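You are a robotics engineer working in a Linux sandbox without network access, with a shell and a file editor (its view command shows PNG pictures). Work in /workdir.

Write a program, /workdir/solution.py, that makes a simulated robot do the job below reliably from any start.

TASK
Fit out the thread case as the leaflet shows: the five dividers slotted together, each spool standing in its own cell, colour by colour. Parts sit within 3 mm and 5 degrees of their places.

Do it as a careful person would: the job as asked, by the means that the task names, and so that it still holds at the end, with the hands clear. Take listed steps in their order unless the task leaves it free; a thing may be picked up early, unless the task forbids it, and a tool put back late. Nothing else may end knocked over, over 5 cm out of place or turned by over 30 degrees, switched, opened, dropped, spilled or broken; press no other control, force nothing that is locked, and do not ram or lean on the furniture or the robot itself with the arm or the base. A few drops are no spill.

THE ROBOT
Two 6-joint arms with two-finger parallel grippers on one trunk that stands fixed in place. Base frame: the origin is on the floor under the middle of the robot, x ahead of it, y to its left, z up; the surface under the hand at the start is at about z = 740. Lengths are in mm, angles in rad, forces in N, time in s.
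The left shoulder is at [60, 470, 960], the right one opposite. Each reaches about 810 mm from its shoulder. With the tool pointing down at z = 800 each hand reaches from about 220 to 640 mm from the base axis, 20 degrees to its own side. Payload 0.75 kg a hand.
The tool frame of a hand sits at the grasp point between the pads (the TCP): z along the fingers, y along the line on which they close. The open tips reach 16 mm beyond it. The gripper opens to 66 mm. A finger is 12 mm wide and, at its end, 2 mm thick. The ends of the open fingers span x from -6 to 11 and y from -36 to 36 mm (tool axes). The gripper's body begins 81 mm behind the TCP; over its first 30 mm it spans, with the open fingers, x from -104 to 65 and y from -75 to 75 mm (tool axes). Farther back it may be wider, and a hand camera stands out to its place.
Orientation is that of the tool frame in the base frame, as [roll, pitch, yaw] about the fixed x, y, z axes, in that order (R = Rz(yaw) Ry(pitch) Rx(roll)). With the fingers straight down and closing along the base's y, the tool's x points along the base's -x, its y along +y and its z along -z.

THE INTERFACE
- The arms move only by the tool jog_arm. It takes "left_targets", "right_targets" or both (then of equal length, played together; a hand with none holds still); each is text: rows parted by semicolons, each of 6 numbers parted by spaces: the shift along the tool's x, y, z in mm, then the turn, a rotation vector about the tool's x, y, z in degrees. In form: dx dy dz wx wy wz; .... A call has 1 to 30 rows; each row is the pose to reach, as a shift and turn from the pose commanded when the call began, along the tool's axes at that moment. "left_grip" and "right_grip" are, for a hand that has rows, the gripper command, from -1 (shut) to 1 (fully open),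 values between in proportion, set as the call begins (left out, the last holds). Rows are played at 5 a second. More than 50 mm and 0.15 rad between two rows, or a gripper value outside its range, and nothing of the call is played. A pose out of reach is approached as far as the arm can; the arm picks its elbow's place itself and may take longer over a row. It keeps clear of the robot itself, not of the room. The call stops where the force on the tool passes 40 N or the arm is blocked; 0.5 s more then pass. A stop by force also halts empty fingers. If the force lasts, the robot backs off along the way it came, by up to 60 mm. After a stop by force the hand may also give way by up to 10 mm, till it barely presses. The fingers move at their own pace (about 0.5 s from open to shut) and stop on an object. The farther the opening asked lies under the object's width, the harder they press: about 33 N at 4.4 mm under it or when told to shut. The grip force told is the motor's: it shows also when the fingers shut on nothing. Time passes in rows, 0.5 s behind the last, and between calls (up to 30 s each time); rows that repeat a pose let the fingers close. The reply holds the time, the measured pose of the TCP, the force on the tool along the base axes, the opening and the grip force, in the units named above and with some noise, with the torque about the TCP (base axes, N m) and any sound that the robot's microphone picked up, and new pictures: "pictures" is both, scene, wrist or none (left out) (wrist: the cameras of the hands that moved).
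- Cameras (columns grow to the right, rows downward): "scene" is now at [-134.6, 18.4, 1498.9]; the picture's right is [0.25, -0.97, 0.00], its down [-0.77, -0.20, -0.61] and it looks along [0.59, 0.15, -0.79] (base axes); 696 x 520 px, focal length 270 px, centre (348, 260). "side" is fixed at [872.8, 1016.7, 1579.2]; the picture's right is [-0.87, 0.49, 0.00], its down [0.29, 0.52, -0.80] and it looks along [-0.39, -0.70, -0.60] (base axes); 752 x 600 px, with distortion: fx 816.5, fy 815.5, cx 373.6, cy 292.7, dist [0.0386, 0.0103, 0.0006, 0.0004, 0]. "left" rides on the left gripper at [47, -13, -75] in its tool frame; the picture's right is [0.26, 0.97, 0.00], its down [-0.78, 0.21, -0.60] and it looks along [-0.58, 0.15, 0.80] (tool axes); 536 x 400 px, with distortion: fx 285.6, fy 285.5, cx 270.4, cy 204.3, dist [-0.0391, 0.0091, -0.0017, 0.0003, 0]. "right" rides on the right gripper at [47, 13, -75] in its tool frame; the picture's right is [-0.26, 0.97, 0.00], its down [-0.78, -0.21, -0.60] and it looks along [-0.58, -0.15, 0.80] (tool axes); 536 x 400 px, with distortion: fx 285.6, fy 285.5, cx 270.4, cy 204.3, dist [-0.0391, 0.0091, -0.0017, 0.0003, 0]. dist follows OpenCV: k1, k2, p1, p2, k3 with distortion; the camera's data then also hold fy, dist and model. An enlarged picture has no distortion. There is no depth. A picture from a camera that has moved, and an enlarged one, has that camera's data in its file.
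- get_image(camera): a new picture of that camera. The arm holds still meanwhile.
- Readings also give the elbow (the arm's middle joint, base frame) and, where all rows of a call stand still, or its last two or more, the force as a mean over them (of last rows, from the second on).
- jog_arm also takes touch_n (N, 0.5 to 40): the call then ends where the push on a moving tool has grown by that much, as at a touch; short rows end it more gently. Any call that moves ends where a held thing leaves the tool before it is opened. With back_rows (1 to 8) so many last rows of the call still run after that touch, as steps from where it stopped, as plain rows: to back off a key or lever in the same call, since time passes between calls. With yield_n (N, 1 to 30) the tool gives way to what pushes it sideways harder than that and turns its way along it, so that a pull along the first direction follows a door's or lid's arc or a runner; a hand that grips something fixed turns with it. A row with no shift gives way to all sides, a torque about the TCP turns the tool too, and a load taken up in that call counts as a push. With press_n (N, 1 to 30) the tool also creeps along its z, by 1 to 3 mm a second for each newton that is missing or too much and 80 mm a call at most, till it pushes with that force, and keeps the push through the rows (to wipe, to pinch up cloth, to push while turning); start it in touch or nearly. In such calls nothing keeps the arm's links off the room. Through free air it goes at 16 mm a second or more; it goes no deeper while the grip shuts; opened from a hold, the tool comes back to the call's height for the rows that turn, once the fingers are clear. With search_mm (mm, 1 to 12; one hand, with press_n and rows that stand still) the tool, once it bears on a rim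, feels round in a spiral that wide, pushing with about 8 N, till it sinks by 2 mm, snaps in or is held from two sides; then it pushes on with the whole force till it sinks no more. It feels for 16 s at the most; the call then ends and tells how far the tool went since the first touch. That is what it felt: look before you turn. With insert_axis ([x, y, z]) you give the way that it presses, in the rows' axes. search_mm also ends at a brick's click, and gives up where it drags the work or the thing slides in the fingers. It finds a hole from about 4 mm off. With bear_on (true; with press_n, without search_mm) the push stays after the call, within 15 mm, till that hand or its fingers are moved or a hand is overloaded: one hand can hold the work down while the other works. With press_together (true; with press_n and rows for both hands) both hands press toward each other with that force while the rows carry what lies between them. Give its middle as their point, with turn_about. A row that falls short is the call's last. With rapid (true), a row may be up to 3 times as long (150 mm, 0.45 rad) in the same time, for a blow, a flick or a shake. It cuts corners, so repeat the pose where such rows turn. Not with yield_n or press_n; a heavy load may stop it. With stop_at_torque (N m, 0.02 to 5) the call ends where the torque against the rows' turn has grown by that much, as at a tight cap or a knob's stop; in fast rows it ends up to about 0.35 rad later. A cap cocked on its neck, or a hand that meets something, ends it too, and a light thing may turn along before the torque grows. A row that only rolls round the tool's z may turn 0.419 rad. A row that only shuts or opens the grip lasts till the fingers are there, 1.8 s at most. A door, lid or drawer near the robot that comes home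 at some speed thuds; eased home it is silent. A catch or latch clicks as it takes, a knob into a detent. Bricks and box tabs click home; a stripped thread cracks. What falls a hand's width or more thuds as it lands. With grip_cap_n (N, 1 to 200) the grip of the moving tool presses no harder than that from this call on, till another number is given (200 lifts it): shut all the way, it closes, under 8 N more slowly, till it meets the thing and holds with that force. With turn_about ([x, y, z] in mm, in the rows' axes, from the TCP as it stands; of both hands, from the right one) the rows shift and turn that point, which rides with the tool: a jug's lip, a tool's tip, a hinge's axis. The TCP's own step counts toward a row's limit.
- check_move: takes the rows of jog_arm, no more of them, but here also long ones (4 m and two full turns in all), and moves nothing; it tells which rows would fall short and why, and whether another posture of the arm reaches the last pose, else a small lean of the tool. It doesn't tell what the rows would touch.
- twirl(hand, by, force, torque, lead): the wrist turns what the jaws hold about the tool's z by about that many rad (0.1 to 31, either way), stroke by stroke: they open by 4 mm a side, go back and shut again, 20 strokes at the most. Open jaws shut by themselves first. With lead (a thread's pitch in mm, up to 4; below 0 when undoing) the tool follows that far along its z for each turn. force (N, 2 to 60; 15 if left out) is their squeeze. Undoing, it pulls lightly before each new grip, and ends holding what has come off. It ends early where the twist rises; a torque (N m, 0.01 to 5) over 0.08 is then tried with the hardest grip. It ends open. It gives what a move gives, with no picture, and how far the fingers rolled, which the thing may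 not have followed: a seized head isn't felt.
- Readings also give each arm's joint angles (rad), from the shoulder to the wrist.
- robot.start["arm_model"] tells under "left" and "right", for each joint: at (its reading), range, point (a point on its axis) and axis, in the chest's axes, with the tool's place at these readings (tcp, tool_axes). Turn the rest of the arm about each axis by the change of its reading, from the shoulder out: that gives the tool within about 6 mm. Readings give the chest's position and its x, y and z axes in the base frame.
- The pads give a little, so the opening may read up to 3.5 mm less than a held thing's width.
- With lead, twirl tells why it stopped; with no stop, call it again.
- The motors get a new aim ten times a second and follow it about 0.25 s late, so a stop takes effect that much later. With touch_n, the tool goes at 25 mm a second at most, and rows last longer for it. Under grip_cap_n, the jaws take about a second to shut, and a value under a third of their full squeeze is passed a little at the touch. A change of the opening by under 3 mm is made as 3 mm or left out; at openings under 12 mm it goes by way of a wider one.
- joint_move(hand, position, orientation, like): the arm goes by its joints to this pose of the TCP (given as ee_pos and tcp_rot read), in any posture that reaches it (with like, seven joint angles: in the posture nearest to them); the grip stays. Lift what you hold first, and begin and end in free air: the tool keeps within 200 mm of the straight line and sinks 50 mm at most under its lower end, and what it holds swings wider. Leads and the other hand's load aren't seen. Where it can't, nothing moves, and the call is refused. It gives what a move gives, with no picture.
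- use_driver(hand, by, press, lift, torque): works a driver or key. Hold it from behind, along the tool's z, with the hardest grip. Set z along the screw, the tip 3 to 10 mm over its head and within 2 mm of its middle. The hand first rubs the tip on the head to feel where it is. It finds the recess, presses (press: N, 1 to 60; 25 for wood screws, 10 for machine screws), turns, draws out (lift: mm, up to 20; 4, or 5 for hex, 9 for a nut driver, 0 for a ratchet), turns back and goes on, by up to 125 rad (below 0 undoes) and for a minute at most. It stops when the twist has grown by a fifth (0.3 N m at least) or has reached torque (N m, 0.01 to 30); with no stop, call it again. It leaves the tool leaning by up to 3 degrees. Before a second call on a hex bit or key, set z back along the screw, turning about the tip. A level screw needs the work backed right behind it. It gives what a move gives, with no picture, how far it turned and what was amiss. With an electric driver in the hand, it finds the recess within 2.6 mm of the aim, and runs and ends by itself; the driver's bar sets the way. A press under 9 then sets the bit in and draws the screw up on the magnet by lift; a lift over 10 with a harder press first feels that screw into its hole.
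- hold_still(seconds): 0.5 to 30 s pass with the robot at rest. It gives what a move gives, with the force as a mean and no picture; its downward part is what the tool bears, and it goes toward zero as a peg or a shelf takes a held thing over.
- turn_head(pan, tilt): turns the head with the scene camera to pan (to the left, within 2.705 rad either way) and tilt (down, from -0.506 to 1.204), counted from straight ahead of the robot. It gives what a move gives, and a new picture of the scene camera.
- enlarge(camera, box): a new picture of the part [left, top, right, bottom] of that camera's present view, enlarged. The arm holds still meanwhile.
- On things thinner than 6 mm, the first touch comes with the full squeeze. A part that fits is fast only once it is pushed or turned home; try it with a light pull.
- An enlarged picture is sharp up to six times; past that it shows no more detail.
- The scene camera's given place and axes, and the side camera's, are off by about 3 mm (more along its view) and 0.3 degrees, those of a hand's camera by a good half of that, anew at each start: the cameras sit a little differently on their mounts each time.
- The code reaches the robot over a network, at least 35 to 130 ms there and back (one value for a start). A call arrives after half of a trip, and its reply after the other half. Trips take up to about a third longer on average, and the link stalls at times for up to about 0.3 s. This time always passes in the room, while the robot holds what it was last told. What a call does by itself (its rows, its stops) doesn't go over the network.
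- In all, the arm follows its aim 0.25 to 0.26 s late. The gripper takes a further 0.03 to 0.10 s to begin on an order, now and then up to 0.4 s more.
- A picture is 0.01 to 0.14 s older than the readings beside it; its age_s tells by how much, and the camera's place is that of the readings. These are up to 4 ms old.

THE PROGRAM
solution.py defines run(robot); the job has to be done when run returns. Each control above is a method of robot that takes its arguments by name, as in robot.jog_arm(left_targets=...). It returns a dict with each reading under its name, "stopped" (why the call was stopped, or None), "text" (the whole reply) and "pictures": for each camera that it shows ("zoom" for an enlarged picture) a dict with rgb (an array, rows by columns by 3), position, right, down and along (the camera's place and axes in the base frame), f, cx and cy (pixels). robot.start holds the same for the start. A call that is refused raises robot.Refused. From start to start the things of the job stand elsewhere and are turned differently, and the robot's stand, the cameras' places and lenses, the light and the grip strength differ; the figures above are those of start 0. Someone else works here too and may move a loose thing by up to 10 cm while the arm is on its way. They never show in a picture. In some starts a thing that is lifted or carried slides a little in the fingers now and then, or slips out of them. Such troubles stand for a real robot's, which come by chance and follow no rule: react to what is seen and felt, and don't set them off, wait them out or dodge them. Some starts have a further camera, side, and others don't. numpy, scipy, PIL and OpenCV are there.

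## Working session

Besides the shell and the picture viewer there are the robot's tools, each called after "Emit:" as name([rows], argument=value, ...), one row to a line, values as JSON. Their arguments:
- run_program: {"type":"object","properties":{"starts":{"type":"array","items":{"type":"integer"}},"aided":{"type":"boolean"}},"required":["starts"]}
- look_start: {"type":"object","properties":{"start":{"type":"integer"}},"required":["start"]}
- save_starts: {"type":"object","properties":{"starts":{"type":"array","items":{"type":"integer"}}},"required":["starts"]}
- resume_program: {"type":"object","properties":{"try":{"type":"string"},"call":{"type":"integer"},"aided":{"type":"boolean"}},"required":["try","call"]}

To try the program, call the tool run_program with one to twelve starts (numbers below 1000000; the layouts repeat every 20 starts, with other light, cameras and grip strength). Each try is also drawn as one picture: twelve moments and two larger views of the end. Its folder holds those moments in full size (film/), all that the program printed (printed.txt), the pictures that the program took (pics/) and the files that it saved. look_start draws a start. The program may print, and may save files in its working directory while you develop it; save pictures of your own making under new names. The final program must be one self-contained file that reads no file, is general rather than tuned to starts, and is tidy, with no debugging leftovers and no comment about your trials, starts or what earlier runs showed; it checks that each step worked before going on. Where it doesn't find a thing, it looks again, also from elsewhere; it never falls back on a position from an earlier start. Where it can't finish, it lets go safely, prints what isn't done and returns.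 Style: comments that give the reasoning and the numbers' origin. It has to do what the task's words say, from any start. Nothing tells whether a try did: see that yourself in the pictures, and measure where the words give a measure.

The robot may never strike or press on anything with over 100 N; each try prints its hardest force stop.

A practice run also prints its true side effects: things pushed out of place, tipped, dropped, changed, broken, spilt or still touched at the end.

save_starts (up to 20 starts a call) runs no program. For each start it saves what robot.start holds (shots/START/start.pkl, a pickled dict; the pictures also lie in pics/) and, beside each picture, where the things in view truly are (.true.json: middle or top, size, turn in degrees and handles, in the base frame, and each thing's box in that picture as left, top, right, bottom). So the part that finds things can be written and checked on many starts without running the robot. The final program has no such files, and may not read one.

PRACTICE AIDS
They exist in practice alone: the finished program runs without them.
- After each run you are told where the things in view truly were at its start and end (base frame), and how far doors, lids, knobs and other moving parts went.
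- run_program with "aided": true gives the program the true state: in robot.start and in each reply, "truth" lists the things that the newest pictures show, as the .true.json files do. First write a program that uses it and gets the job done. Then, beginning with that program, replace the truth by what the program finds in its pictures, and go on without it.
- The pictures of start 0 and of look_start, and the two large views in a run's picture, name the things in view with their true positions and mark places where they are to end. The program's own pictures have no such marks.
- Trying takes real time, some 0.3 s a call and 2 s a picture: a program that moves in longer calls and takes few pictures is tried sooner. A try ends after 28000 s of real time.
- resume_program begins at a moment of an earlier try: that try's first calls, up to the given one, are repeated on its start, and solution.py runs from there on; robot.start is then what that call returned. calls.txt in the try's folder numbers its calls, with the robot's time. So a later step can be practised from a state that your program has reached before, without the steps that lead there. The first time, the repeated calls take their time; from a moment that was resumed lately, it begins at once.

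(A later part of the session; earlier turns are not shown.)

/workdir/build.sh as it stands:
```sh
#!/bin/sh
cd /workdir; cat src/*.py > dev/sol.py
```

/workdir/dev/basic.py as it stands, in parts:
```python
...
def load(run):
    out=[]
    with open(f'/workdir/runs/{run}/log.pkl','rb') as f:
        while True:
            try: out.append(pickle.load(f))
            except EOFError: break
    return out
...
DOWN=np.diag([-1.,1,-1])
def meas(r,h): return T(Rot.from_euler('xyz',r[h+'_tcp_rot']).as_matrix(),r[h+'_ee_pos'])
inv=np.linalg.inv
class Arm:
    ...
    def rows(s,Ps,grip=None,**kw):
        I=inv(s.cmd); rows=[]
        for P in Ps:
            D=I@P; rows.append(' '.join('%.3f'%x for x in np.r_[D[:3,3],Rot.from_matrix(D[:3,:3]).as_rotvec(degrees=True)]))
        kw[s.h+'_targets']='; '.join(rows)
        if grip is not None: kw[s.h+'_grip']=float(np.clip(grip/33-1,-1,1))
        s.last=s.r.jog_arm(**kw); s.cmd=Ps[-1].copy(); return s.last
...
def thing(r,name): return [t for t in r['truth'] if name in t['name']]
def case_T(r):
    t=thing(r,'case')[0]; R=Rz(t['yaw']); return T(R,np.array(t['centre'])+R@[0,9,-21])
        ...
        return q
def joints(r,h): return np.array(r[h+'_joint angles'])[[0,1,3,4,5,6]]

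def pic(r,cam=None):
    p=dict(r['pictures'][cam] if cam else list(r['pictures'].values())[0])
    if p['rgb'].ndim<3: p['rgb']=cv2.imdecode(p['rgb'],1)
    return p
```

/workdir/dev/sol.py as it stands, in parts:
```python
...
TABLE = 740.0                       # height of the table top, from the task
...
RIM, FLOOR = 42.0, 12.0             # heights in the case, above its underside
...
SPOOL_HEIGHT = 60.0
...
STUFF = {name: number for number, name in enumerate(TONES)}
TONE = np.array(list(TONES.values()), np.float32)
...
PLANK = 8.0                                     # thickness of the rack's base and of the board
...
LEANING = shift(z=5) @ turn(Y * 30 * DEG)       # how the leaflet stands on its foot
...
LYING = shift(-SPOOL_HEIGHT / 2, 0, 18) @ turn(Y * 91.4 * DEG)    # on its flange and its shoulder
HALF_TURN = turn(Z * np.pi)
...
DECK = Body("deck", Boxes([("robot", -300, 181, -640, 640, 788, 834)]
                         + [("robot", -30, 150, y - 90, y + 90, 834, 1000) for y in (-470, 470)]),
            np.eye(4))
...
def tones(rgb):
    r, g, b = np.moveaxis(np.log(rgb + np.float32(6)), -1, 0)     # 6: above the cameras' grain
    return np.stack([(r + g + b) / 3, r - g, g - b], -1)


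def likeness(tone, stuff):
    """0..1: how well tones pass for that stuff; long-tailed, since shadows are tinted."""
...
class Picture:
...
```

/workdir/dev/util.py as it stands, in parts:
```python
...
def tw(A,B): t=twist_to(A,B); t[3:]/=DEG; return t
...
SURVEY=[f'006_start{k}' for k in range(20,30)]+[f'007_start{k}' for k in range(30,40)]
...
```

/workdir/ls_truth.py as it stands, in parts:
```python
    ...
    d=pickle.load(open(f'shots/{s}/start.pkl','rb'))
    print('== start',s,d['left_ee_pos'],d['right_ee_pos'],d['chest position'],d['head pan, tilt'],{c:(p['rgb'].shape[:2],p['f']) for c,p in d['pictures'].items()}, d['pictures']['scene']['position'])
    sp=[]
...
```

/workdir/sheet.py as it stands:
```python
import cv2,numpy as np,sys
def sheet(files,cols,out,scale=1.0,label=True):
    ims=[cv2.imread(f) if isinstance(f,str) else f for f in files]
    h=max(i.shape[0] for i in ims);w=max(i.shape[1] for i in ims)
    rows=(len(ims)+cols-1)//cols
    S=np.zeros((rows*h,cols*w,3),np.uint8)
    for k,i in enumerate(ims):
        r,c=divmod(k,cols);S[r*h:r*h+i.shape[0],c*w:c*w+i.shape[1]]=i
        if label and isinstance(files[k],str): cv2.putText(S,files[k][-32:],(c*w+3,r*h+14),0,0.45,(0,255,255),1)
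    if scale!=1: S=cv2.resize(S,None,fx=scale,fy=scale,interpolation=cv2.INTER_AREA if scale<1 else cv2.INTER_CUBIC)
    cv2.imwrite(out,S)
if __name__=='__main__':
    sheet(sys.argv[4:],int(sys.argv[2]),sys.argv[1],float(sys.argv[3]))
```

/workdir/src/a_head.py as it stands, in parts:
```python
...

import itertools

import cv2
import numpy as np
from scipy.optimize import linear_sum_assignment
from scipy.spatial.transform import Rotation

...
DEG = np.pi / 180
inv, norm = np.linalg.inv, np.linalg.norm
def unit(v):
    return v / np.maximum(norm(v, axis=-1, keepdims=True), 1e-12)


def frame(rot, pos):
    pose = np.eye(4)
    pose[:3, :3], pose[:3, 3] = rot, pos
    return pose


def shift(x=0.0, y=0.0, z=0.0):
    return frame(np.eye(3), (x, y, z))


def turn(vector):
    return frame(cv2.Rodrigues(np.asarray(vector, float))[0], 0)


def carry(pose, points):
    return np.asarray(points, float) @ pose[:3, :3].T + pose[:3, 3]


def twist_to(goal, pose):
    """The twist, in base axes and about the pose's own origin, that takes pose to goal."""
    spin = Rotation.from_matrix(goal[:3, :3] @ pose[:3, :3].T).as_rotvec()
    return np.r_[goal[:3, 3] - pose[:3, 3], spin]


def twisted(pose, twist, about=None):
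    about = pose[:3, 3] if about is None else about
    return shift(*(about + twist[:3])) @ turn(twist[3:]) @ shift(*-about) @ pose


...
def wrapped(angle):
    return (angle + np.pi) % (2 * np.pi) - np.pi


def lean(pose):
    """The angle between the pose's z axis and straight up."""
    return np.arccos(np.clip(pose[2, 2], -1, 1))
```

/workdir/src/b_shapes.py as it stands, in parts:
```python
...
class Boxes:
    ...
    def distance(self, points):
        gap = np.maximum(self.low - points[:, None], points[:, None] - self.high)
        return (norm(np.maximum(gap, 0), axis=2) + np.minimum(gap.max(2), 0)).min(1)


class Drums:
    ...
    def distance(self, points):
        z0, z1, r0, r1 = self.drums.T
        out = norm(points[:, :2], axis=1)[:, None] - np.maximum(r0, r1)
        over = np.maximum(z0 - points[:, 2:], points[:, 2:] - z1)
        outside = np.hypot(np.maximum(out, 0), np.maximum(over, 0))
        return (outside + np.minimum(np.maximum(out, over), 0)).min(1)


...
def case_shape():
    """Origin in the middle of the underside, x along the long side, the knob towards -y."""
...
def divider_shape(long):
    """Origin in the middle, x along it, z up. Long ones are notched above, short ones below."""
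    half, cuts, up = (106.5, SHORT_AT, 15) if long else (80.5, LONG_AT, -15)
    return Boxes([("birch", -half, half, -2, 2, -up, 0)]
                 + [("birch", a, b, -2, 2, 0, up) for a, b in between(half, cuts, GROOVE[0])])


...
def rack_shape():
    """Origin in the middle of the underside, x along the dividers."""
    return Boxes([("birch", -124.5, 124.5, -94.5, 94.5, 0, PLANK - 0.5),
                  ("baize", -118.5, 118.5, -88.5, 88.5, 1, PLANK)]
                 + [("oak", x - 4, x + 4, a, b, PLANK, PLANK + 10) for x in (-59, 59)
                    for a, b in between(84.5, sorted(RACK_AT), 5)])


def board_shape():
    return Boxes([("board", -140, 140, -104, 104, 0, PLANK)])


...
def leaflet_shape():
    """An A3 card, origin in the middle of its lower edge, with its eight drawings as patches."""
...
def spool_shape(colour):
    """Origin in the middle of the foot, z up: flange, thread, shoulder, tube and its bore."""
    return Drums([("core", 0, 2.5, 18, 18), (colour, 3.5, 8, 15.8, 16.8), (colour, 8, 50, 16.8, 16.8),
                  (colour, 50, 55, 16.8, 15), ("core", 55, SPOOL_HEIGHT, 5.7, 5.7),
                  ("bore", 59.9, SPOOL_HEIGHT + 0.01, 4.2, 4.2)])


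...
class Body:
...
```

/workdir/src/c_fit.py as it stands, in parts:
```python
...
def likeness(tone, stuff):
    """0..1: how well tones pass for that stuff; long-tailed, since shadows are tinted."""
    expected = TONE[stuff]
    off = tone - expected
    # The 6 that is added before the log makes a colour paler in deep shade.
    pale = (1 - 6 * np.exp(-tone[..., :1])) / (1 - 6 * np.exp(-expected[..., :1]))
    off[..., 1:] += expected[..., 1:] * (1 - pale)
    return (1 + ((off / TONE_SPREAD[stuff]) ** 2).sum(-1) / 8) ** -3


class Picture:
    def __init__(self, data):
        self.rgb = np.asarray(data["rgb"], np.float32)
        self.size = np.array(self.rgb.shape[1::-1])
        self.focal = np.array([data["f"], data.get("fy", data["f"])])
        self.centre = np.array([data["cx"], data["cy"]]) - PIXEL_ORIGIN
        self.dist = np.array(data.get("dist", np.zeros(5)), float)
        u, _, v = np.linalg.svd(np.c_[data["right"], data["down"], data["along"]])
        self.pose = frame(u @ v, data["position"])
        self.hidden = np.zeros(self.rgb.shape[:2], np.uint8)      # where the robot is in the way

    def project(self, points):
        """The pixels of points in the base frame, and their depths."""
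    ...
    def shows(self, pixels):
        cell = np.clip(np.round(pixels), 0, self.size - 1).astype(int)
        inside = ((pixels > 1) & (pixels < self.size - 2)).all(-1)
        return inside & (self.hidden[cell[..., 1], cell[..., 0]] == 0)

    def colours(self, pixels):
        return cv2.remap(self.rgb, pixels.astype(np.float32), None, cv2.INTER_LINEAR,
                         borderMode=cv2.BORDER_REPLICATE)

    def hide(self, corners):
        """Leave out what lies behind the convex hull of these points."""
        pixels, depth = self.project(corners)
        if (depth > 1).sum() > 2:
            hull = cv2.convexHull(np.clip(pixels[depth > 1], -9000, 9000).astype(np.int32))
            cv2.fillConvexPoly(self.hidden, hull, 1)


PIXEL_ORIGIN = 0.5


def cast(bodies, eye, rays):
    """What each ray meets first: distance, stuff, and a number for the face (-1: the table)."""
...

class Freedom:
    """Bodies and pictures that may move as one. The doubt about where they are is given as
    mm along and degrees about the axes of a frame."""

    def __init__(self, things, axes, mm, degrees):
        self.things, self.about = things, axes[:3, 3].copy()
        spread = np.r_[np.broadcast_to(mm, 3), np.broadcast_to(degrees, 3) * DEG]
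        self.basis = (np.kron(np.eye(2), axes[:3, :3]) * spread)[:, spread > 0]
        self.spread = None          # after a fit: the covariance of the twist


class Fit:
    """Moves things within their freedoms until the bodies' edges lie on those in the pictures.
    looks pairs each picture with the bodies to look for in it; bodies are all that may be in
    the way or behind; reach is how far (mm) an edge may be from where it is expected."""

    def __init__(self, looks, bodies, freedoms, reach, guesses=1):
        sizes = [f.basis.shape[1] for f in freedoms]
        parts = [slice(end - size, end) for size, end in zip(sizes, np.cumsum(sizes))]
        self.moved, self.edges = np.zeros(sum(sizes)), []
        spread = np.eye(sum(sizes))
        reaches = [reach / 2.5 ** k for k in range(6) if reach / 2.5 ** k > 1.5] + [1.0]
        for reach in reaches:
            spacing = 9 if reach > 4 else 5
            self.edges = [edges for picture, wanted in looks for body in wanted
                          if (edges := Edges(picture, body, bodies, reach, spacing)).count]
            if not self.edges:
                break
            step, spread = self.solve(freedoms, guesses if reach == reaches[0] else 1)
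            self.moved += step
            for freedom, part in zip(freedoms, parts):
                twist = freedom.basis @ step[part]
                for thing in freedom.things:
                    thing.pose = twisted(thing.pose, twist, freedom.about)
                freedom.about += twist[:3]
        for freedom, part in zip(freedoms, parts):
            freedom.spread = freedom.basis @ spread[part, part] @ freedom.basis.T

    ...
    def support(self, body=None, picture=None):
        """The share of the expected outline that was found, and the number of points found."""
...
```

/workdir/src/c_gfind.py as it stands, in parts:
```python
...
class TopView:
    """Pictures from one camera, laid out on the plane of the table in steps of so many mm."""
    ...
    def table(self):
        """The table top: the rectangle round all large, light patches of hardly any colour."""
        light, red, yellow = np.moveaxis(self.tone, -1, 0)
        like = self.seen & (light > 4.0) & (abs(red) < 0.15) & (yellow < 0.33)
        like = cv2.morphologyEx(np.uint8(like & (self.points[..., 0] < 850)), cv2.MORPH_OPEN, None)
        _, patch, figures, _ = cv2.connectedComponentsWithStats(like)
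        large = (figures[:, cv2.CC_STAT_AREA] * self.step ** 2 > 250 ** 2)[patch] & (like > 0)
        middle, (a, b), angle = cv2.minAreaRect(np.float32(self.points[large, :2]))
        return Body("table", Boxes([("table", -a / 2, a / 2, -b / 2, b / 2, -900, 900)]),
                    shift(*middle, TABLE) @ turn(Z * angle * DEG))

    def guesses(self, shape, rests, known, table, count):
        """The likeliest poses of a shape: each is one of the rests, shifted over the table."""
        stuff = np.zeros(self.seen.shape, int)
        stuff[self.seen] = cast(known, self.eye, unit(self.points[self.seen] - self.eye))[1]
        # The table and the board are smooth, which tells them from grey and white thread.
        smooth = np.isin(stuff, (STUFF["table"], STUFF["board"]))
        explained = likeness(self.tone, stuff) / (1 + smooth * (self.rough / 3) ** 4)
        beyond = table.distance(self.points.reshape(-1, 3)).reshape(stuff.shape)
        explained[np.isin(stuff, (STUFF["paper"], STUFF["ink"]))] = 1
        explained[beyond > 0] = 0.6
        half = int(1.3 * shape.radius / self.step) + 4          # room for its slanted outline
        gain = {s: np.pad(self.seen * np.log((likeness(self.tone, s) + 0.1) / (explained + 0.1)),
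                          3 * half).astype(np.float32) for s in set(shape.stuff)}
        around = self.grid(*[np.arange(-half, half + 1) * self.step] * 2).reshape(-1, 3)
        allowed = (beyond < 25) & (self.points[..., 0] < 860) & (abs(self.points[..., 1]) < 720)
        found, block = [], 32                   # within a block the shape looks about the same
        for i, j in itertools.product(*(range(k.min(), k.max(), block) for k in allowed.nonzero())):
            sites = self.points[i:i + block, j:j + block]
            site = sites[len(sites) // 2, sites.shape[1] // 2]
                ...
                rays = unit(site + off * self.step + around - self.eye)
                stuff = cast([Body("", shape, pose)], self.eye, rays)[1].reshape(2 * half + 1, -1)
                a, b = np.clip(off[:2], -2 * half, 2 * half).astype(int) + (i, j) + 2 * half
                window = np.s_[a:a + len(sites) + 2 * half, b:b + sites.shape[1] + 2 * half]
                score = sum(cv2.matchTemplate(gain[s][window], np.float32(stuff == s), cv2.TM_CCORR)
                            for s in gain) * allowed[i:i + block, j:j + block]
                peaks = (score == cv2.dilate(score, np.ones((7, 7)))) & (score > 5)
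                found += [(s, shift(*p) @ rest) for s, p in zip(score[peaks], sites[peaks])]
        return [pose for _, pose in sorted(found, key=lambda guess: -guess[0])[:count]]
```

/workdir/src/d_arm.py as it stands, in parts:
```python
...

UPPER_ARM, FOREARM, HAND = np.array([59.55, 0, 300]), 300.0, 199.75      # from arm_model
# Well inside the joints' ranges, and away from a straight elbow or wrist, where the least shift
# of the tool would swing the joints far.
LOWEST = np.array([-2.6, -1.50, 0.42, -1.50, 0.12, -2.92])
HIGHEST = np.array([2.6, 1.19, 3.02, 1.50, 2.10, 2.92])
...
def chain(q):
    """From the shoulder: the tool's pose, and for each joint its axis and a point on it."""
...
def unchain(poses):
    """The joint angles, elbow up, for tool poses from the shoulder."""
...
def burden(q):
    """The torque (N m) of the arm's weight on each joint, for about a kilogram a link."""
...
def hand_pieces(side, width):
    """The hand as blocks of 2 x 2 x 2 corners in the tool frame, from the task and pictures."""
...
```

```bash
cd /workdir && cat > dev/s2.py <<'E'
from util import *
for k in range(0,20):
    L=load(SURVEY[k]); out=[]
    for n in (3,4,6,9,11,14,16):
        if not L[n][3].get('pictures'): continue
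        t=tones(cv2.blur(Picture(pic(L[n][3])).rgb,(5,5)))[::3,::3].reshape(-1,3)
        m=(t[:,0]>4.35)&(abs(t[:,1]-.03)<.17)&(abs(t[:,2]-.18)<.19)
        out.append('%d:%4.1f %3.0f %2.0f |'%(n,*np.median(t[m],0)*[1,100,100]))
    print(k,*out)
E
cd dev && python s2.py
```

```text
0 3: 4.8  -4 14 | 4: 4.8  -4 15 | 6: 4.7  -5 13 | 9: 4.9   1 19 | 11: 4.9  -0 18 | 14: 4.9   0 20 | 16: 4.9  -3 15 |
1 3: 4.5   7 19 | 4: 4.5   2 19 | 6: 4.5   1 16 | 9: 4.7   2 21 | 11: 4.9   2 21 | 14: 4.7   3 21 | 16: 4.8   1 17 |
2 3: 4.8   2 13 | 4: 4.9   1 17 | 6: 4.9  -0 14 | 9: 4.8   2 17 | 11: 5.0   0 14 | 14: 4.9   4 18 | 16: 5.0   2 14 |
3 3: 4.7   7 17 | 4: 4.7   4 20 | 6: 4.7   2 17 | 9: 4.8   5 20 | 11: 4.8   3 19 | 14: 4.7   4 20 | 16: 4.7   1 16 |
4 3: 4.7   8 20 | 4: 4.7   5 21 | 6: 4.6   4 19 | 9: 4.9   8 18 | 11: 5.0   6 18 | 14: 4.7   6 17 | 16: 4.7   4 12 |
5 3: 4.6   4 19 | 4: 4.6   1 20 | 6: 4.6  -1 17 | 9: 4.7   4 20 | 11: 4.9   3 20 | 14: 4.8   0 19 | 16: 4.8  -3 14 |
6 3: 4.8   6 14 | 4: 4.6   1 14 | 6: 4.7  -1 11 | 9: 4.8  -4 14 | 11: 5.0  -6  9 | 14: 4.8  11 22 | 16: 4.8   8 17 |
7 3: 4.8   8 19 | 4: 4.7   3 20 | 6: 4.7   3 20 | 9: 4.9   5 23 | 11: 5.0   2 16 | 14: 4.9   3 21 | 16: 4.9   1 18 |
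8 3: 4.7   1 12 | 4: 4.7  -2 15 | 6: 4.7  -2 15 | 9: 4.8   2 17 | 11: 5.0  -1 12 | 14: 4.7  -0 18 | 16: 4.8  -2 16 |
9 3: 4.6   5 14 | 4: 4.5   4 19 | 6: 4.5   2 16 | 9: 4.7   2 20 | 11: 4.8  -1 15 | 14: 4.7   1 17 | 16: 4.6  -2 12 |
10 3: 4.6   2 13 | 4: 4.7  -3 14 | 6: 4.7  -5 12 | 9: 4.8  -1 16 | 11: 4.9  -2 15 | 14: 4.9   6 22 | 16: 4.7   1 16 |
11 3: 4.8   7 19 | 4: 4.7   2 17 | 6: 4.6   0 16 | 9: 4.7   1 19 | 11: 4.8  -1 16 | 14: 4.8  -1 19 | 16: 4.7  -3 14 |
12 3: 4.6  10 18 | 4: 4.6   4 19 | 6: 4.6   4 17 | 9: 4.8   1 15 | 11: 4.9  -1 14 | 14: 4.7   4 21 | 16: 4.7   2 17 |
13 3: 4.7   7 17 | 4: 4.6   2 18 | 6: 4.6   2 16 | 9: 4.8   4 20 | 11: 5.0   2 18 | 14: 4.6  -4 15 | 16: 4.7  -7 11 |
14 3: 4.7   6 11 | 4: 4.6   4 16 | 6: 4.6   2 12 | 9: 4.7   5 18 | 11: 4.9   2 15 | 14: 4.7   5 18 | 16: 4.7   2 13 |
15 3: 4.7   6 19 | 4: 4.6   1 23 | 6: 4.6  -2 15 | 9: 4.6   4 25 | 11: 4.8   1 20 | 14: 4.7   1 22 | 16: 4.7  -3 14 |
16 3: 4.7   8 22 | 4: 4.6   4 25 | 6: 4.6   2 19 | 9: 4.7   3 23 | 11: 4.8   2 19 | 14: 4.8   3 23 | 16: 4.7  -0 17 |
17 3: 4.7   8 21 | 4: 4.7   8 24 | 6: 4.7   6 21 | 9: 4.7  -2 19 | 11: 4.8  -3 17 | 14: 4.7   3 21 | 16: 4.6  -0 15 |
18 3: 4.7   3 11 | 4: 4.5  -0 14 | 6: 4.5  -4  8 | 9: 4.8   3 19 | 11: 4.8  -3 11 | 14: 4.8   3 18 | 16: 4.8  -1 14 |
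19 3: 4.8   4 13 | 4: 4.7  -0 15 | 6: 4.7  -2 12 | 9: 4.7   1 18 | 11: 4.9  -1 13 | 14: 4.7   3 19 | 16: 4.8  -1 14 |
```

```bash
cd /workdir && rm -f v/*.png && python - <<'E'
s=open('src/c_gfind.py').read()
s=s.replace("        explained[beyond > 0] = 0.6\n","        wooden = likeness(self.tone, STUFF[\"oak\"]) + likeness(self.tone, STUFF[\"birch\"])\n        explained[beyond > 0] = np.clip(2 * wooden[beyond > 0], 0.15, 1)        # the floor\n")
s=s.replace("(self.points[..., 0] < 850)), cv2.MORPH_OPEN","(self.points[..., 0] < 1000)), cv2.MORPH_OPEN")
open('src/c_gfind.py','w').write(s)
E
./build.sh; cd dev; python s1.py
```

```text
0 [ 5. -3.  3.] [ 4.  4. -3.] 0.58 [ 4. -2.  0.] 2.7
1 [ 4.  1. -2.] [ 5. -3.  2.] 0.55 [4. 4. 0.] 2.5
2 [ 9. -3.  3.] [ 8.  3. -2.] 0.54 [-3. -1. -3.] 2.4
3 [8. 0. 1.] [ 6. -3.  0.] 0.55 [ 2. -2.  0.] 2.4
4 [ 1. -2.  0.] [  4. -10.  -4.] 0.06 [ 0. -6.  0.] 2.3
5 [ 7.  1. -3.] [7. 2. 1.] 0.66 [ 4. -2.  0.] 2.1
6 [-4.  4. -1.] [-1.  4.  0.] 0.45 [-0.  3.  1.] 2.2
7 [ 4. -3. -1.] [ 1. -4.  5.] 0.58 [-8.  0.  1.] 2.4
8 [ 5. -2.  0.] [ 5. -5. -5.] 0.6 [10. -6.  0.] 2.3
9 [ 9. -1. -5.] [ 2. -2. -1.] 0.48 [ 4. -6.  0.] 2.5
10 [ 2. -5.  4.] [ 3. -7.  1.] 0.3 [ 7.  5. -2.] 2.5
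11 [-7. -5. -3.] [ 0.  2. -2.] 0.34 [-18.  -6. -33.] 2.5
12 [  5. -15.   0.] [  3. -18.   4.] 0.53 [ 2. -8. -4.] 2.4
13 [-4.  2. -2.] [-6. -3.  5.] 0.47 [-2.  2.  0.] 2.3
14 [ 3.  3. -1.] [ 2.  5. -2.] 0.57 [2. 2. 0.] 2.5
15 [ 3. -6.  4.] [ -1. -11.  -4.] 0.44 [-4. -2.  1.] 2.7
16 [-1. -3. -1.] [-2. -5. -2.] 0.46 [2. 2. 3.] 2.7
17 [-4. -3. -3.] [-3. -4.  3.] 0.15 [  0. -10.   0.] 2.6
18 [-2. -9.  3.] [ -3. -15.   2.] 0.4 [-12.  -2.   0.] 2.4
19 [ 7. -6.  2.] [13. -6. -3.] 0.4 [ 6. -2.  0.] 2.7
```

View /workdir/v/a.png

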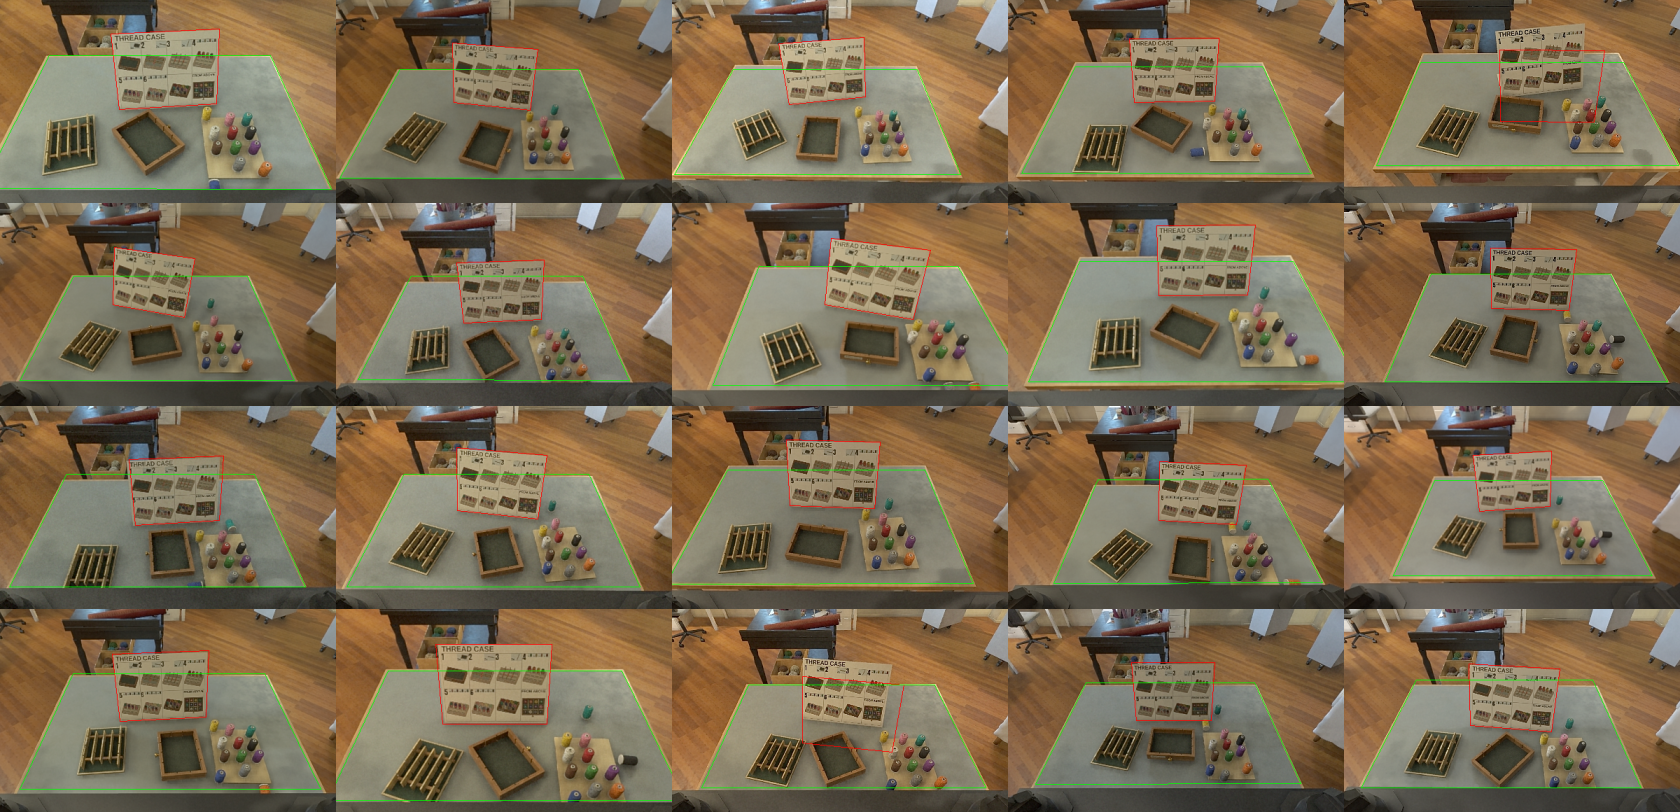

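```bash
cd /workdir && rm -f v/*.png && cat >> src/d_arm.py <<'E'
@functools.cache
def hand_points(side, width):
    """Points all over the hand, closer together on the fingers."""
    points = []
    for piece in hand_pieces(side, width):
        gap = 6 if piece[..., 2].max() > -1 else 17
        shares = [np.linspace(0, 1, 2 + int(norm(np.diff(piece, axis=k), axis=-1).max() / gap))
                  for k in range(3)]
        block = np.einsum("ai,bj,ck,ijkx->abcx", *(np.c_[1 - s, s] for s in shares), piece)
        skin = np.ones(block.shape[:3], bool)
        skin[1:-1, 1:-1, 1:-1] = False
        points.append(block[skin])
    return np.vstack(points)


class Trouble(Exception):
    """A step did not work out, and the table has to be looked over before going on."""


class Arm:
    # What is unknown at first, as standard deviations: the joints' zeros, their give under the
    # burden, where the shoulder is, where the hand sits, and a rest that changes with posture.
    DOUBT = np.r_[0.02, 0.02, 0.03, 0.05, 0.05, 0.05, 0, 0.001, 0.001, 0.015, 0.015, 0,
                  [4] * 3, [0.005] * 3, [1] * 3, [0.003] * 3, [0.6] * 3, [0.003] * 3]
    # A picture is a moment older than its readings, and the joints tremble by so much (rad).
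    TREMBLE = np.array([0.0005, 0.0005, 0.0005, 0.002, 0.003, 0.002])

    def __init__(self, robot, side):
        self.robot, self.side, start = robot, side, robot.start
        self.shoulder = shift(*np.add(start["chest position"], start["arm_model"][side]["point"][1]))
        self.mount = inv(self.reported(start)) @ Picture(start["pictures"][side]).pose
        self.errors, self.doubt = np.zeros(len(self.DOUBT)), np.diag(self.DOUBT ** 2)
        self.sense = np.zeros(6)            # which way each joint last went, -1..1
        self.trail = np.zeros((2, 6))       # what lag() has been found to miss, going down and up
        self.aim = None                     # the pose last commanded, None where that isn't known
        self.held = self.hold = None        # the body in the hand, and its pose in the tool frame
        self.q = self.goal = unchain(inv(self.shoulder) @ self.reported(start))
        self.rest = np.array([1.1 if side == "left" else -1.1, -0.2, 1.75, 0, 1.5, 0])
        self.read(start)

    def reported(self, reply):
        rot = Rotation.from_euler("xyz", reply[self.side + "_tcp_rot"]).as_matrix()
        return frame(rot, reply[self.side + "_ee_pos"])

    def read(self, reply):
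        q = unchain(inv(self.shoulder) @ self.reported(reply))
        if reply[self.side + "_joint angles"][5] < 0:       # the same pose, wrist bent the other way
            q[3:] = wrapped(q[3] + np.pi), -q[4], wrapped(q[5] + np.pi)
        kept = np.r_[np.ones(24), np.full(6, np.exp(-norm(q - self.q) / 0.4))]
        self.errors *= kept
        self.doubt = self.doubt * np.outer(kept, kept) + np.diag((1 - kept ** 2) * self.DOUBT ** 2)
        self.q, self.width = q, reply[self.side + "_width"]
        self.update()

    def update(self):
        zero, give, root, tip, rest = self.errors.reshape(5, 6)
        self.bend = lambda q: zero + give * burden(q)
        self.root, self.tip = twisted(self.shoulder, root), twisted(np.eye(4), tip + rest)
        self.pose = self.pose_at(self.q)
        if self.held:
            self.held.pose = self.pose @ self.hold

    def pose_at(self, q):
        """Where the tool truly is when the joints read q."""
        return self.root @ chain(q + self.bend(q))[0] @ self.tip

    def angles_for(self, poses):
        true = unchain(inv(self.root) @ poses @ inv(self.tip))
        return true - self.bend(true)

    def strain(self, poses):
        """How awkward poses are: 0 at ease, about 1 near the limits, inf beyond them. The margin
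        to the limits is kept for the corrections that follow from looking."""
        q = self.angles_for(poses)
        room = np.minimum(q - LOWEST, HIGHEST - q) - (0.1, 0.03, 0.15, 0.15, 0.1, 0.12)
        cost = (np.maximum(1 - room / (0.2, 0.1, 0.35, 1.0, 0.4, 0.4), 0) ** 2).sum(-1)
        return np.where(room.min(-1) > 0, cost, np.inf)

    def freedom(self, things):
        """The freedom of things that ride on the hand, and how the errors move the hand."""
        _, axes, points = chain(self.q + self.bend(self.q))
        reach = self.pose[:3, 3] - self.root[:3, 3]
        joints = np.vstack([np.cross(axes, reach - points).T, axes.T])
        root = np.block([[np.eye(3), np.cross(np.eye(3), reach).T], [np.zeros((3, 3)), np.eye(3)]])
        tip = np.kron(np.eye(2), self.pose[:3, :3])
        slopes = np.hstack([joints, joints * burden(self.q), root, tip, tip])
        spread = slopes @ self.doubt @ slopes.T + joints * self.TREMBLE ** 2 @ joints.T
        return Freedom(things, self.pose[:3, 3], np.linalg.cholesky(spread)), slopes

    def learn(self, freedom, slopes):
        """A Kalman step from where a fit has found the hand."""
        before = freedom.basis @ freedom.basis.T
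        gain = self.doubt @ slopes.T @ inv(before)
        self.errors += gain @ freedom.moved
        self.doubt -= gain @ (before - freedom.spread) @ gain.T
        self.update()

    def lag(self, q):
        """Reading less command (rad): sag, and friction against the way that each joint goes.
        The figures were measured by moving the joints to and fro."""
        weight = burden(q)
        sag = np.array([0, 4.6, 2, 0, 0, 0]) + weight * (0, 1.4, 1.4, 11, 11, 0)
        friction = np.array([3.5, 2, 3.5, 2.5, 2.5, 5]) + abs(weight) * (0, 0.9, 0.9, 0, 0, 0)
        return ((sag - self.sense * friction) / 1000
                + self.trail.mean(0) + self.sense * (self.trail[1] - self.trail[0]) / 2)

    def follow(self, path, width=None, free=True, **options):
        """Lead the joints through these readings, five a second. In free air, what they fall
        short by at the end is remembered and allowed for from then on."""
        if self.aim is None:
            self.aim, self.goal = self.shoulder @ chain(self.q - self.lag(self.q))[0], self.q
        if width is not None:
            options[self.side + "_grip"] = float(np.clip(width / (OPEN / 2) - 1, -1, 1))
        for first in range(0, len(path), 30):
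            rows = []
            for q in path[first:first + 30]:
                self.sense, self.goal = np.clip(self.sense + (q - self.goal) / 0.001, -1, 1), q
                aim = self.shoulder @ chain(q - self.lag(q))[0]
                row = twist_to(inv(self.aim) @ aim, np.eye(4)) / (1, 1, 1, DEG, DEG, DEG)
                rows.append(" ".join(f"{number:.3f}" for number in row))
            reply = self.robot.jog_arm(**{self.side + "_targets": "; ".join(rows)}, **options)
            self.aim = aim
            self.read(reply)
            if reply["stopped"]:
                self.aim, self.anchored = None, False
                raise Trouble(f"the {self.side} arm was stopped ({reply['stopped']})")
        if free:
            share = 0.55 + 0.3 * np.outer((-1, 1), self.sense)
            self.trail = np.clip(self.trail + share * (self.q - self.goal), -0.03, 0.03)
        return reply

    anchored = False

    def anchor(self):
        """Rows count from the pose last commanded, which no reading tells: command one outright."""
        self.sense[:], self.trail[:] = 0, 0
        aim = self.shoulder @ chain(self.q - self.lag(self.q))[0]
        angles = Rotation.from_matrix(aim[:3, :3]).as_euler("xyz")
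        with contextlib.suppress(self.robot.Refused):
            self.read(self.robot.joint_move(hand=self.side, position=aim[:3, 3].tolist(),
                                            orientation=angles.tolist()))
            self.aim, self.goal, self.anchored = aim, self.q, True

    def trace(self, poses, **options):
        path = self.angles_for(np.array(poses))
        if ((path < LOWEST) | (path > HIGHEST)).any():
            raise Trouble(f"the {self.side} arm cannot reach that far")
        return self.follow(path, **options)

    def line(self, pose, step=15.0, **options):
        """Go straight to a pose in steps of at most so many mm, slowing down towards it."""
        start = self.pose_at(self.goal)
        twist = twist_to(pose, start)
        count = 1 + int(1.6 * max(norm(twist[:3]) / step, norm(twist[3:]) / 0.09))
        shares = np.sin(np.linspace(0, np.pi / 2, count + 1)[1:])
        return self.trace([twisted(start, share * twist) for share in shares], **options)

    def settle(self, pose, within=1.0, tries=4, step=15.0):
        """Go to a pose, and go on correcting until the readings put the tool that near to it."""
        self.line(pose, step)
        for _ in range(tries):
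            if norm(twist_to(pose, self.pose) * (1, 1, 0.6, 60, 60, 60)) < within:
                break
            self.goal = self.q
            self.trace([pose])


E
python - <<'E'
s=open('src/a_head.py').read()
s=s.replace("import itertools\n","import contextlib\nimport functools\nimport itertools\n").replace("from scipy.optimize import linear_sum_assignment\n","")
open('src/a_head.py','w').write(s)
s=open('src/d_arm.py').read()
s=s.replace("# Well inside the joints'","OPEN = 66.0\n# Well inside the joints'")
open('src/d_arm.py','w').write(s)
s=open('src/c_fit.py').read()
a=s.index('class Freedom'); b=s.index('class Fit')
s=s[:a]+'''class Freedom:
    """Bodies and pictures that may move as one. Each column of basis is a twist about a point,
    by one standard deviation."""

    def __init__(self, things, about, basis):
        self.things, self.about, self.basis = things, np.array(about), basis
        self.moved, self.spread = np.zeros(6), None     # a fit's twist and its covariance


def leeway(things, mm, degrees, axes=np.eye(3)):
    """A freedom of so many mm along and degrees about axes through the first thing's origin."""
    spread = np.r_[np.broadcast_to(mm, 3), np.broadcast_to(degrees, 3) * DEG]
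    return Freedom(things, things[0].pose[:3, 3], (np.kron(np.eye(2), axes) * spread)[:, spread > 0])


def sliding(things, mm, degrees):
    return leeway(things, (mm, mm, 0), (0, 0, degrees))


'''+s[b:]
s=s.replace("                freedom.about += twist[:3]\n","                freedom.about += twist[:3]\n                freedom.moved += twist\n")
s=s.replace('''    def __init__(self, data):
        self.rgb = np.asarray(data["rgb"], np.float32)''','''    def __init__(self, data, balance=1.0):
        self.rgb = np.asarray(data["rgb"], np.float32) * np.float32(balance)''')
s=s.replace('- PIXEL_ORIGIN','- 0.5     # the data count from a corner').replace("PIXEL_ORIGIN = 0.5\n\n\n","")
s=s.replace('''    def hide(self, corners):''','''    def balance(self):
        """The gains that take out the camera's cast, by giving the table its known tone."""
        tone = tones(cv2.blur(self.rgb, (5, 5))[self.hidden == 0]) - TONE[STUFF["table"]]
        table = tone[(abs(tone) < (0.5, 0.14, 0.14)).all(1)]
        light, red, yellow = np.median(table, 0) if len(table) > 5000 else (0, 0, 0)
        return np.exp(-np.array([red, 0, -yellow]) + (red - yellow) / 3 - light)

    def hide(self, corners):''')
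open('src/c_fit.py','w').write(s)
s=open('src/c_gfind.py').read()
s=s.replace('''        wooden = likeness(self.tone, STUFF["oak"]) + likeness(self.tone, STUFF["birch"])
        explained[beyond > 0] = np.clip(2 * wooden[beyond > 0], 0.15, 1)        # the floor
''','''        floor = beyond > 0
        explained[floor] = np.clip(3 * likeness(self.tone[floor], STUFF["oak"]), 0.15, 1)
''')
s=s.replace('''        return [pose for _, pose in sorted(found, key=lambda guess: -guess[0])[:count]]
''','''        best = []
        for _, pose in sorted(found, key=lambda guess: -guess[0]):
            middle = carry(pose, shape.middle)
            if sum(norm(carry(other, shape.middle) - middle) < 40 for other in best) < 3:
                best.append(pose)
            if len(best) == count:
                break
        return best
''')
open('src/c_gfind.py','w').write(s)
E
cat > src/e_room.py <<'E'
# ---------------------------------------------------------------------------------------------
# The room: where everything is believed to be, and the looks that keep that true.
# ---------------------------------------------------------------------------------------------

# The leaflet's steps 4 to 6: the rows from the back to the knob, each from left to right.
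COLOURS = ("red", "orange", "yellow", "green", "teal", "blue", "purple", "pink",
           "brown", "white", "grey", "black")
SURE, DOUBTFUL = 0.62, 0.4          # shares of an outline: right fits reach 0.7, wrong ones 0.3


def turns(step, start=0, stop=180):
    return [turn(Z * angle * DEG) for angle in np.arange(start, stop, step)]


class Room:
    def __init__(self, robot):
        self.robot = robot
        self.arms = self.left, self.right = Arm(robot, "left"), Arm(robot, "right")
        self.case, self.rack = Body("case", case_shape()), Body("rack", rack_shape())
        self.board, self.leaflet = Body("board", board_shape()), Body("leaflet", leaflet_shape())
        self.dividers = [Body(kind + " divider", divider_shape(kind == "long"))
                         for kind in ("long", "long", "short", "short", "short")]
        self.spools = [Body(colour + " spool", spool_shape(colour)) for colour in COLOURS]
        self.balance = {name: Picture(data).balance() for name, data in robot.start["pictures"].items()}
        self.table = self.scene = None      # scene: the head camera's whole view

    @property
    def bodies(self):
        return [body for body in (self.case, self.rack, self.board, self.leaflet, DECK,
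                                  *self.dividers, *self.spools) if body.pose is not None]

    def with_load(self, body):
        return [body] + [other for other in self.bodies if other.on is body]

    def put(self, body, pose):
        for other in self.with_load(body)[1:]:
            other.pose = pose @ inv(body.pose) @ other.pose
        body.pose = pose

    def ground(self, point):
        """What lies under a point, and how high a part stands on it above the table."""
        for body, height in ((self.case, FLOOR), (self.rack, PLANK), (self.board, PLANK)):
            if body.pose is not None and body.distance([*point[:2], TABLE + 4])[0] < 0:
                return body, height
        return None, 0.0

    # ----- Pictures

    def hide_arms(self, picture, own=None):
        cube = np.array(list(itertools.product((-1, 1), repeat=3)))
        for arm in self.arms:
            pieces = hand_pieces(arm.side, arm.width).reshape(-1, 8, 1, 3)
            for piece in pieces[:6] + 1.5 * cube if arm is own else pieces + 3 * cube:
                picture.hide(carry(arm.pose, piece.reshape(-1, 3)))
            joints = carry(arm.root, chain(arm.q + arm.bend(arm.q))[2])
            for link in () if arm is own else (joints[1:3], joints[2:4]):
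                picture.hide((link[:, None] + 42 * cube).reshape(-1, 3))
        return picture

    def zoom(self, point, radius):
        """An enlarged picture of the head camera round a point."""
        (pixel,), (depth,) = self.scene.project(point)
        half = np.maximum(radius * self.scene.focal[0] / depth, 58) * np.array([1, 0.75])
        pixel = np.clip(pixel, half + 1, self.scene.size - half - 1)
        box = [int(number) for number in (*(pixel - half), *(pixel + half))]
        data = self.robot.enlarge(camera="scene", box=box)["pictures"]["zoom"]
        picture = Picture(data, self.balance["scene"])
        picture.pose = self.scene.pose
        return self.hide_arms(picture)

    def snap(self, arm):
        """A picture of the hand's camera; the row that stands still lets the arm come to rest."""
        data = arm.follow([arm.goal], free=False, pictures="wrist")["pictures"][arm.side]
        picture = Picture(data, self.balance[arm.side])
        picture.pose = arm.pose @ arm.mount
        return self.hide_arms(picture, arm)

    def tone_of(self, body, stuff, pictures):
        """The tones that the pictures show where that stuff of a body should be in view."""
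        found = [np.zeros((0, 3))]
        points = body.middle + np.random.default_rng(0).uniform(-1, 1, (900, 3)) * body.shape.radius
        bodies = [body] + [other for other in self.bodies if other is not body]
        for picture in pictures:
            eye, pixels = picture.pose[:3, 3], picture.project(points)[0]
            _, met, face = cast(bodies, eye, unit(points - eye))
            own = (met == stuff) & (face < 100) & picture.shows(pixels)
            found.append(tones(picture.colours(pixels[None])[0, own]))
        return np.vstack(found)

    # ----- Finding things

    def test(self, body, pictures, reach):
        """Fit a body, with its load, near where it is put, and tell how well that fits."""
        group = self.with_load(body)
        looks = [(picture, group) for picture in pictures]
        turning = 1.2 * reach / body.shape.radius / DEG
        share, count = Fit(looks, self.bodies, [sliding(group, reach / 2, turning)], reach, 6).support()
        if body in self.spools:
            tone = self.tone_of(body, body.shape.stuff[1], pictures)
            like = likeness(tone[:, None], np.array([STUFF[colour] for colour in COLOURS]))
            if like.sum(0).argmax() != self.spools.index(body):
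                return 0.0
        return share * min(1, count / 12)

    def choose(self, body, poses, pictures, reach, enough=SURE):
        """Put the body at the pose that fits best, if any does."""
        before, best = body.pose, (DOUBTFUL * enough / SURE, None)
        for pose in poses:
            self.put(body, pose)
            best = max(best, (self.test(body, pictures, reach), body.pose), key=lambda fit: fit[0])
            if best[0] > enough + 0.1:
                break
        if best[1] is None and before is None:
            body.pose = None
        else:
            self.put(body, before if best[1] is None else best[1])
        return best[1] is not None

    def find_furniture(self, pictures):
        """The case, the rack, the leaflet and the board: where they were, or else anywhere."""
        view = TopView(pictures, 8)
        for body, rests, enough in ((self.case, turns(10), SURE), (self.rack, turns(10), 0.5),
                                    (self.leaflet, turns(4, -40, 41) @ LEANING, 0.35),
                                    (self.board, turns(10), 0.5)):
            before = body.pose
            if before is not None and self.choose(body, [before], pictures, 6, enough * 1.2):
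                continue
            others = [other for other in self.bodies if other not in self.with_load(body)]
            guesses = view.guesses(body.shape, rests, others, self.table, 9)
            if not self.choose(body, guesses, pictures, 20, enough):
                raise Trouble(f"the {body.name} is not to be seen")
            if before is not None and before[:3, 0] @ body.pose[:3, 0] < 0:
                self.put(body, body.pose @ HALF_TURN)

    def spool_poses(self, guesses, eye):
        """Set each guess down, along the line of sight, on whatever it could rest on there."""
        for guess in guesses:
            middle = carry(guess, Z * SPOOL_HEIGHT / 2)
            for height in (PLANK, 0.0, FLOOR):
                way = (eye - middle) * height / (eye - middle)[2]
                if any(self.ground(middle + way + 5 * aside)[1] == height for aside in (X, -X, Y, -Y)):
                    yield shift(*way) @ guess
                    if lean(guess) > 1:
                        yield twisted(guess, np.r_[way, Z * np.pi], middle)

    def find_spools(self, pictures):
        view = TopView(pictures, 4)
        # The strong colours come first, so that they are out of the way for the others.
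        for spool in sorted(self.spools, key=lambda spool: spool.name == "grey spool"):
            for rests in ([np.eye(4)], turns(22.5) @ LYING):
                if spool.pose is None or self.test(spool, pictures, 3) < SURE:
                    others = [body for body in self.bodies if body is not spool]
                    guesses = view.guesses(spool.shape, rests, others, self.table, 3 + len(rests))
                    known = [] if spool.pose is None else [spool.pose]
                    spool.pose = None
                    self.choose(spool, [*known, *self.spool_poses(guesses, view.eye)], pictures, 8)
            spool.on = None if spool.pose is None else self.ground(spool.middle)[0]


E
sed -i 's/    off = tone - expected/    off = tone - expected/' src/c_fit.py
./build.sh; cat > dev/s1.py <<'E'
from util import *
import types
for k in map(int,sys.argv[1:]):
    L=load(SURVEY[k]); r=L[0][3]; R=Room(types.SimpleNamespace(start=r))
    for a in R.arms: a.read(L[3][3])
    P=[R.hide_arms(Picture(pic(L[n][3]),R.balance['scene'])) for n in (3,7,5,4,6)]
    t=time.time(); R.table=TopView(P[:1],8).table(); out=[]
    D=thing(r,'divider'); S=thing(r,'spool')
    truth={'case':case_T(r),'rack':shift(*np.mean([t['centre'] for t in D],0))@turn(Z*D[0]['yaw']*DEG),'board':shift(*(np.array(S[0]['centre'])+S[3]['centre'])/2)@turn(Z*(S[0]['yaw']+90)*DEG)}
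    try: R.find_furniture(P[1:])
    except Trouble as e: print(k,e); continue
    for n in truth:
        e=tw(getattr(R,n).pose,truth[n]); out+=[np.r_[e[:2],(e[5]+90)%180-90].round()]
    t1=time.time()-t; R.find_spools(P[4:]); t2=time.time()-t
    print(k,*out,np.array([R.test(b,P[1:],2) for b in R.bodies[:4]]),round(t1,1),round(t2,1))
    print('    ',' '.join('-' if s.pose is None else '%.0f%s'%(100*R.test(s,P[4:],2),'L'*int(lean(s.pose)>1))+('/%.0f'%norm(s.middle-S[i]['centre']) if i<10 else '') for i,s in enumerate(R.spools)))
E
cd dev; python s1.py 0 1 2 3 4 5 6 7 8 9 > /tmp/a.txt 2>&1 & python s1.py 10 11 12 13 14 15 16 17 18 19 > /tmp/b.txt 2>&1; wait; cat /tmp/a.txt /tmp/b.txt
```

```text
Traceback (most recent call last):
  File "/workdir/dev/s1.py", line 4, in <module>
    L=load(SURVEY[k]); r=L[0][3]; R=Room(types.SimpleNamespace(start=r))
                                    ~~~~^^^^^^^^^^^^^^^^^^^^^^^^^^^^^^^^
  File "/workdir/dev/sol.py", line 871, in __init__
    self.balance = {name: Picture(data).balance() for name, data in robot.start["pictures"].items()}
                          ~~~~~~~~~~~~~~~~~~~~~^^
  File "/workdir/dev/sol.py", line 333, in balance
    tone = tones(cv2.blur(self.rgb, (5, 5))[self.hidden == 0]) - TONE[STUFF["table"]]
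           ~~~~~^^^^^^^^^^^^^^^^^^^^^^^^^^^^^^^^^^^^^^^^^^^^^^
  File "/workdir/dev/sol.py", line 283, in tones
    r, g, b = np.moveaxis(np.log(rgb + np.float32(6)), -1, 0)     # 6: above the cameras' grain
    ^^^^^^^
ValueError: not enough values to unpack (expected 3, got 1)
Traceback (most recent call last):
  File "/workdir/dev/s1.py", line 4, in <module>
    L=load(SURVEY[k]); r=L[0][3]; R=Room(types.SimpleNamespace(start=r))
                                    ~~~~^^^^^^^^^^^^^^^^^^^^^^^^^^^^^^^^
  File "/workdir/dev/sol.py", line 871, in __init__
    self.balance = {name: Picture(data).balance() for name, data in robot.start["pictures"].items()}
                          ~~~~~~~~~~~~~~~~~~~~~^^
  File "/workdir/dev/sol.py", line 333, in balance
    tone = tones(cv2.blur(self.rgb, (5, 5))[self.hidden == 0]) - TONE[STUFF["table"]]
           ~~~~~^^^^^^^^^^^^^^^^^^^^^^^^^^^^^^^^^^^^^^^^^^^^^^
  File "/workdir/dev/sol.py", line 283, in tones
    r, g, b = np.moveaxis(np.log(rgb + np.float32(6)), -1, 0)     # 6: above the cameras' grain
    ^^^^^^^
ValueError: not enough values to unpack (expected 3, got 1)
```

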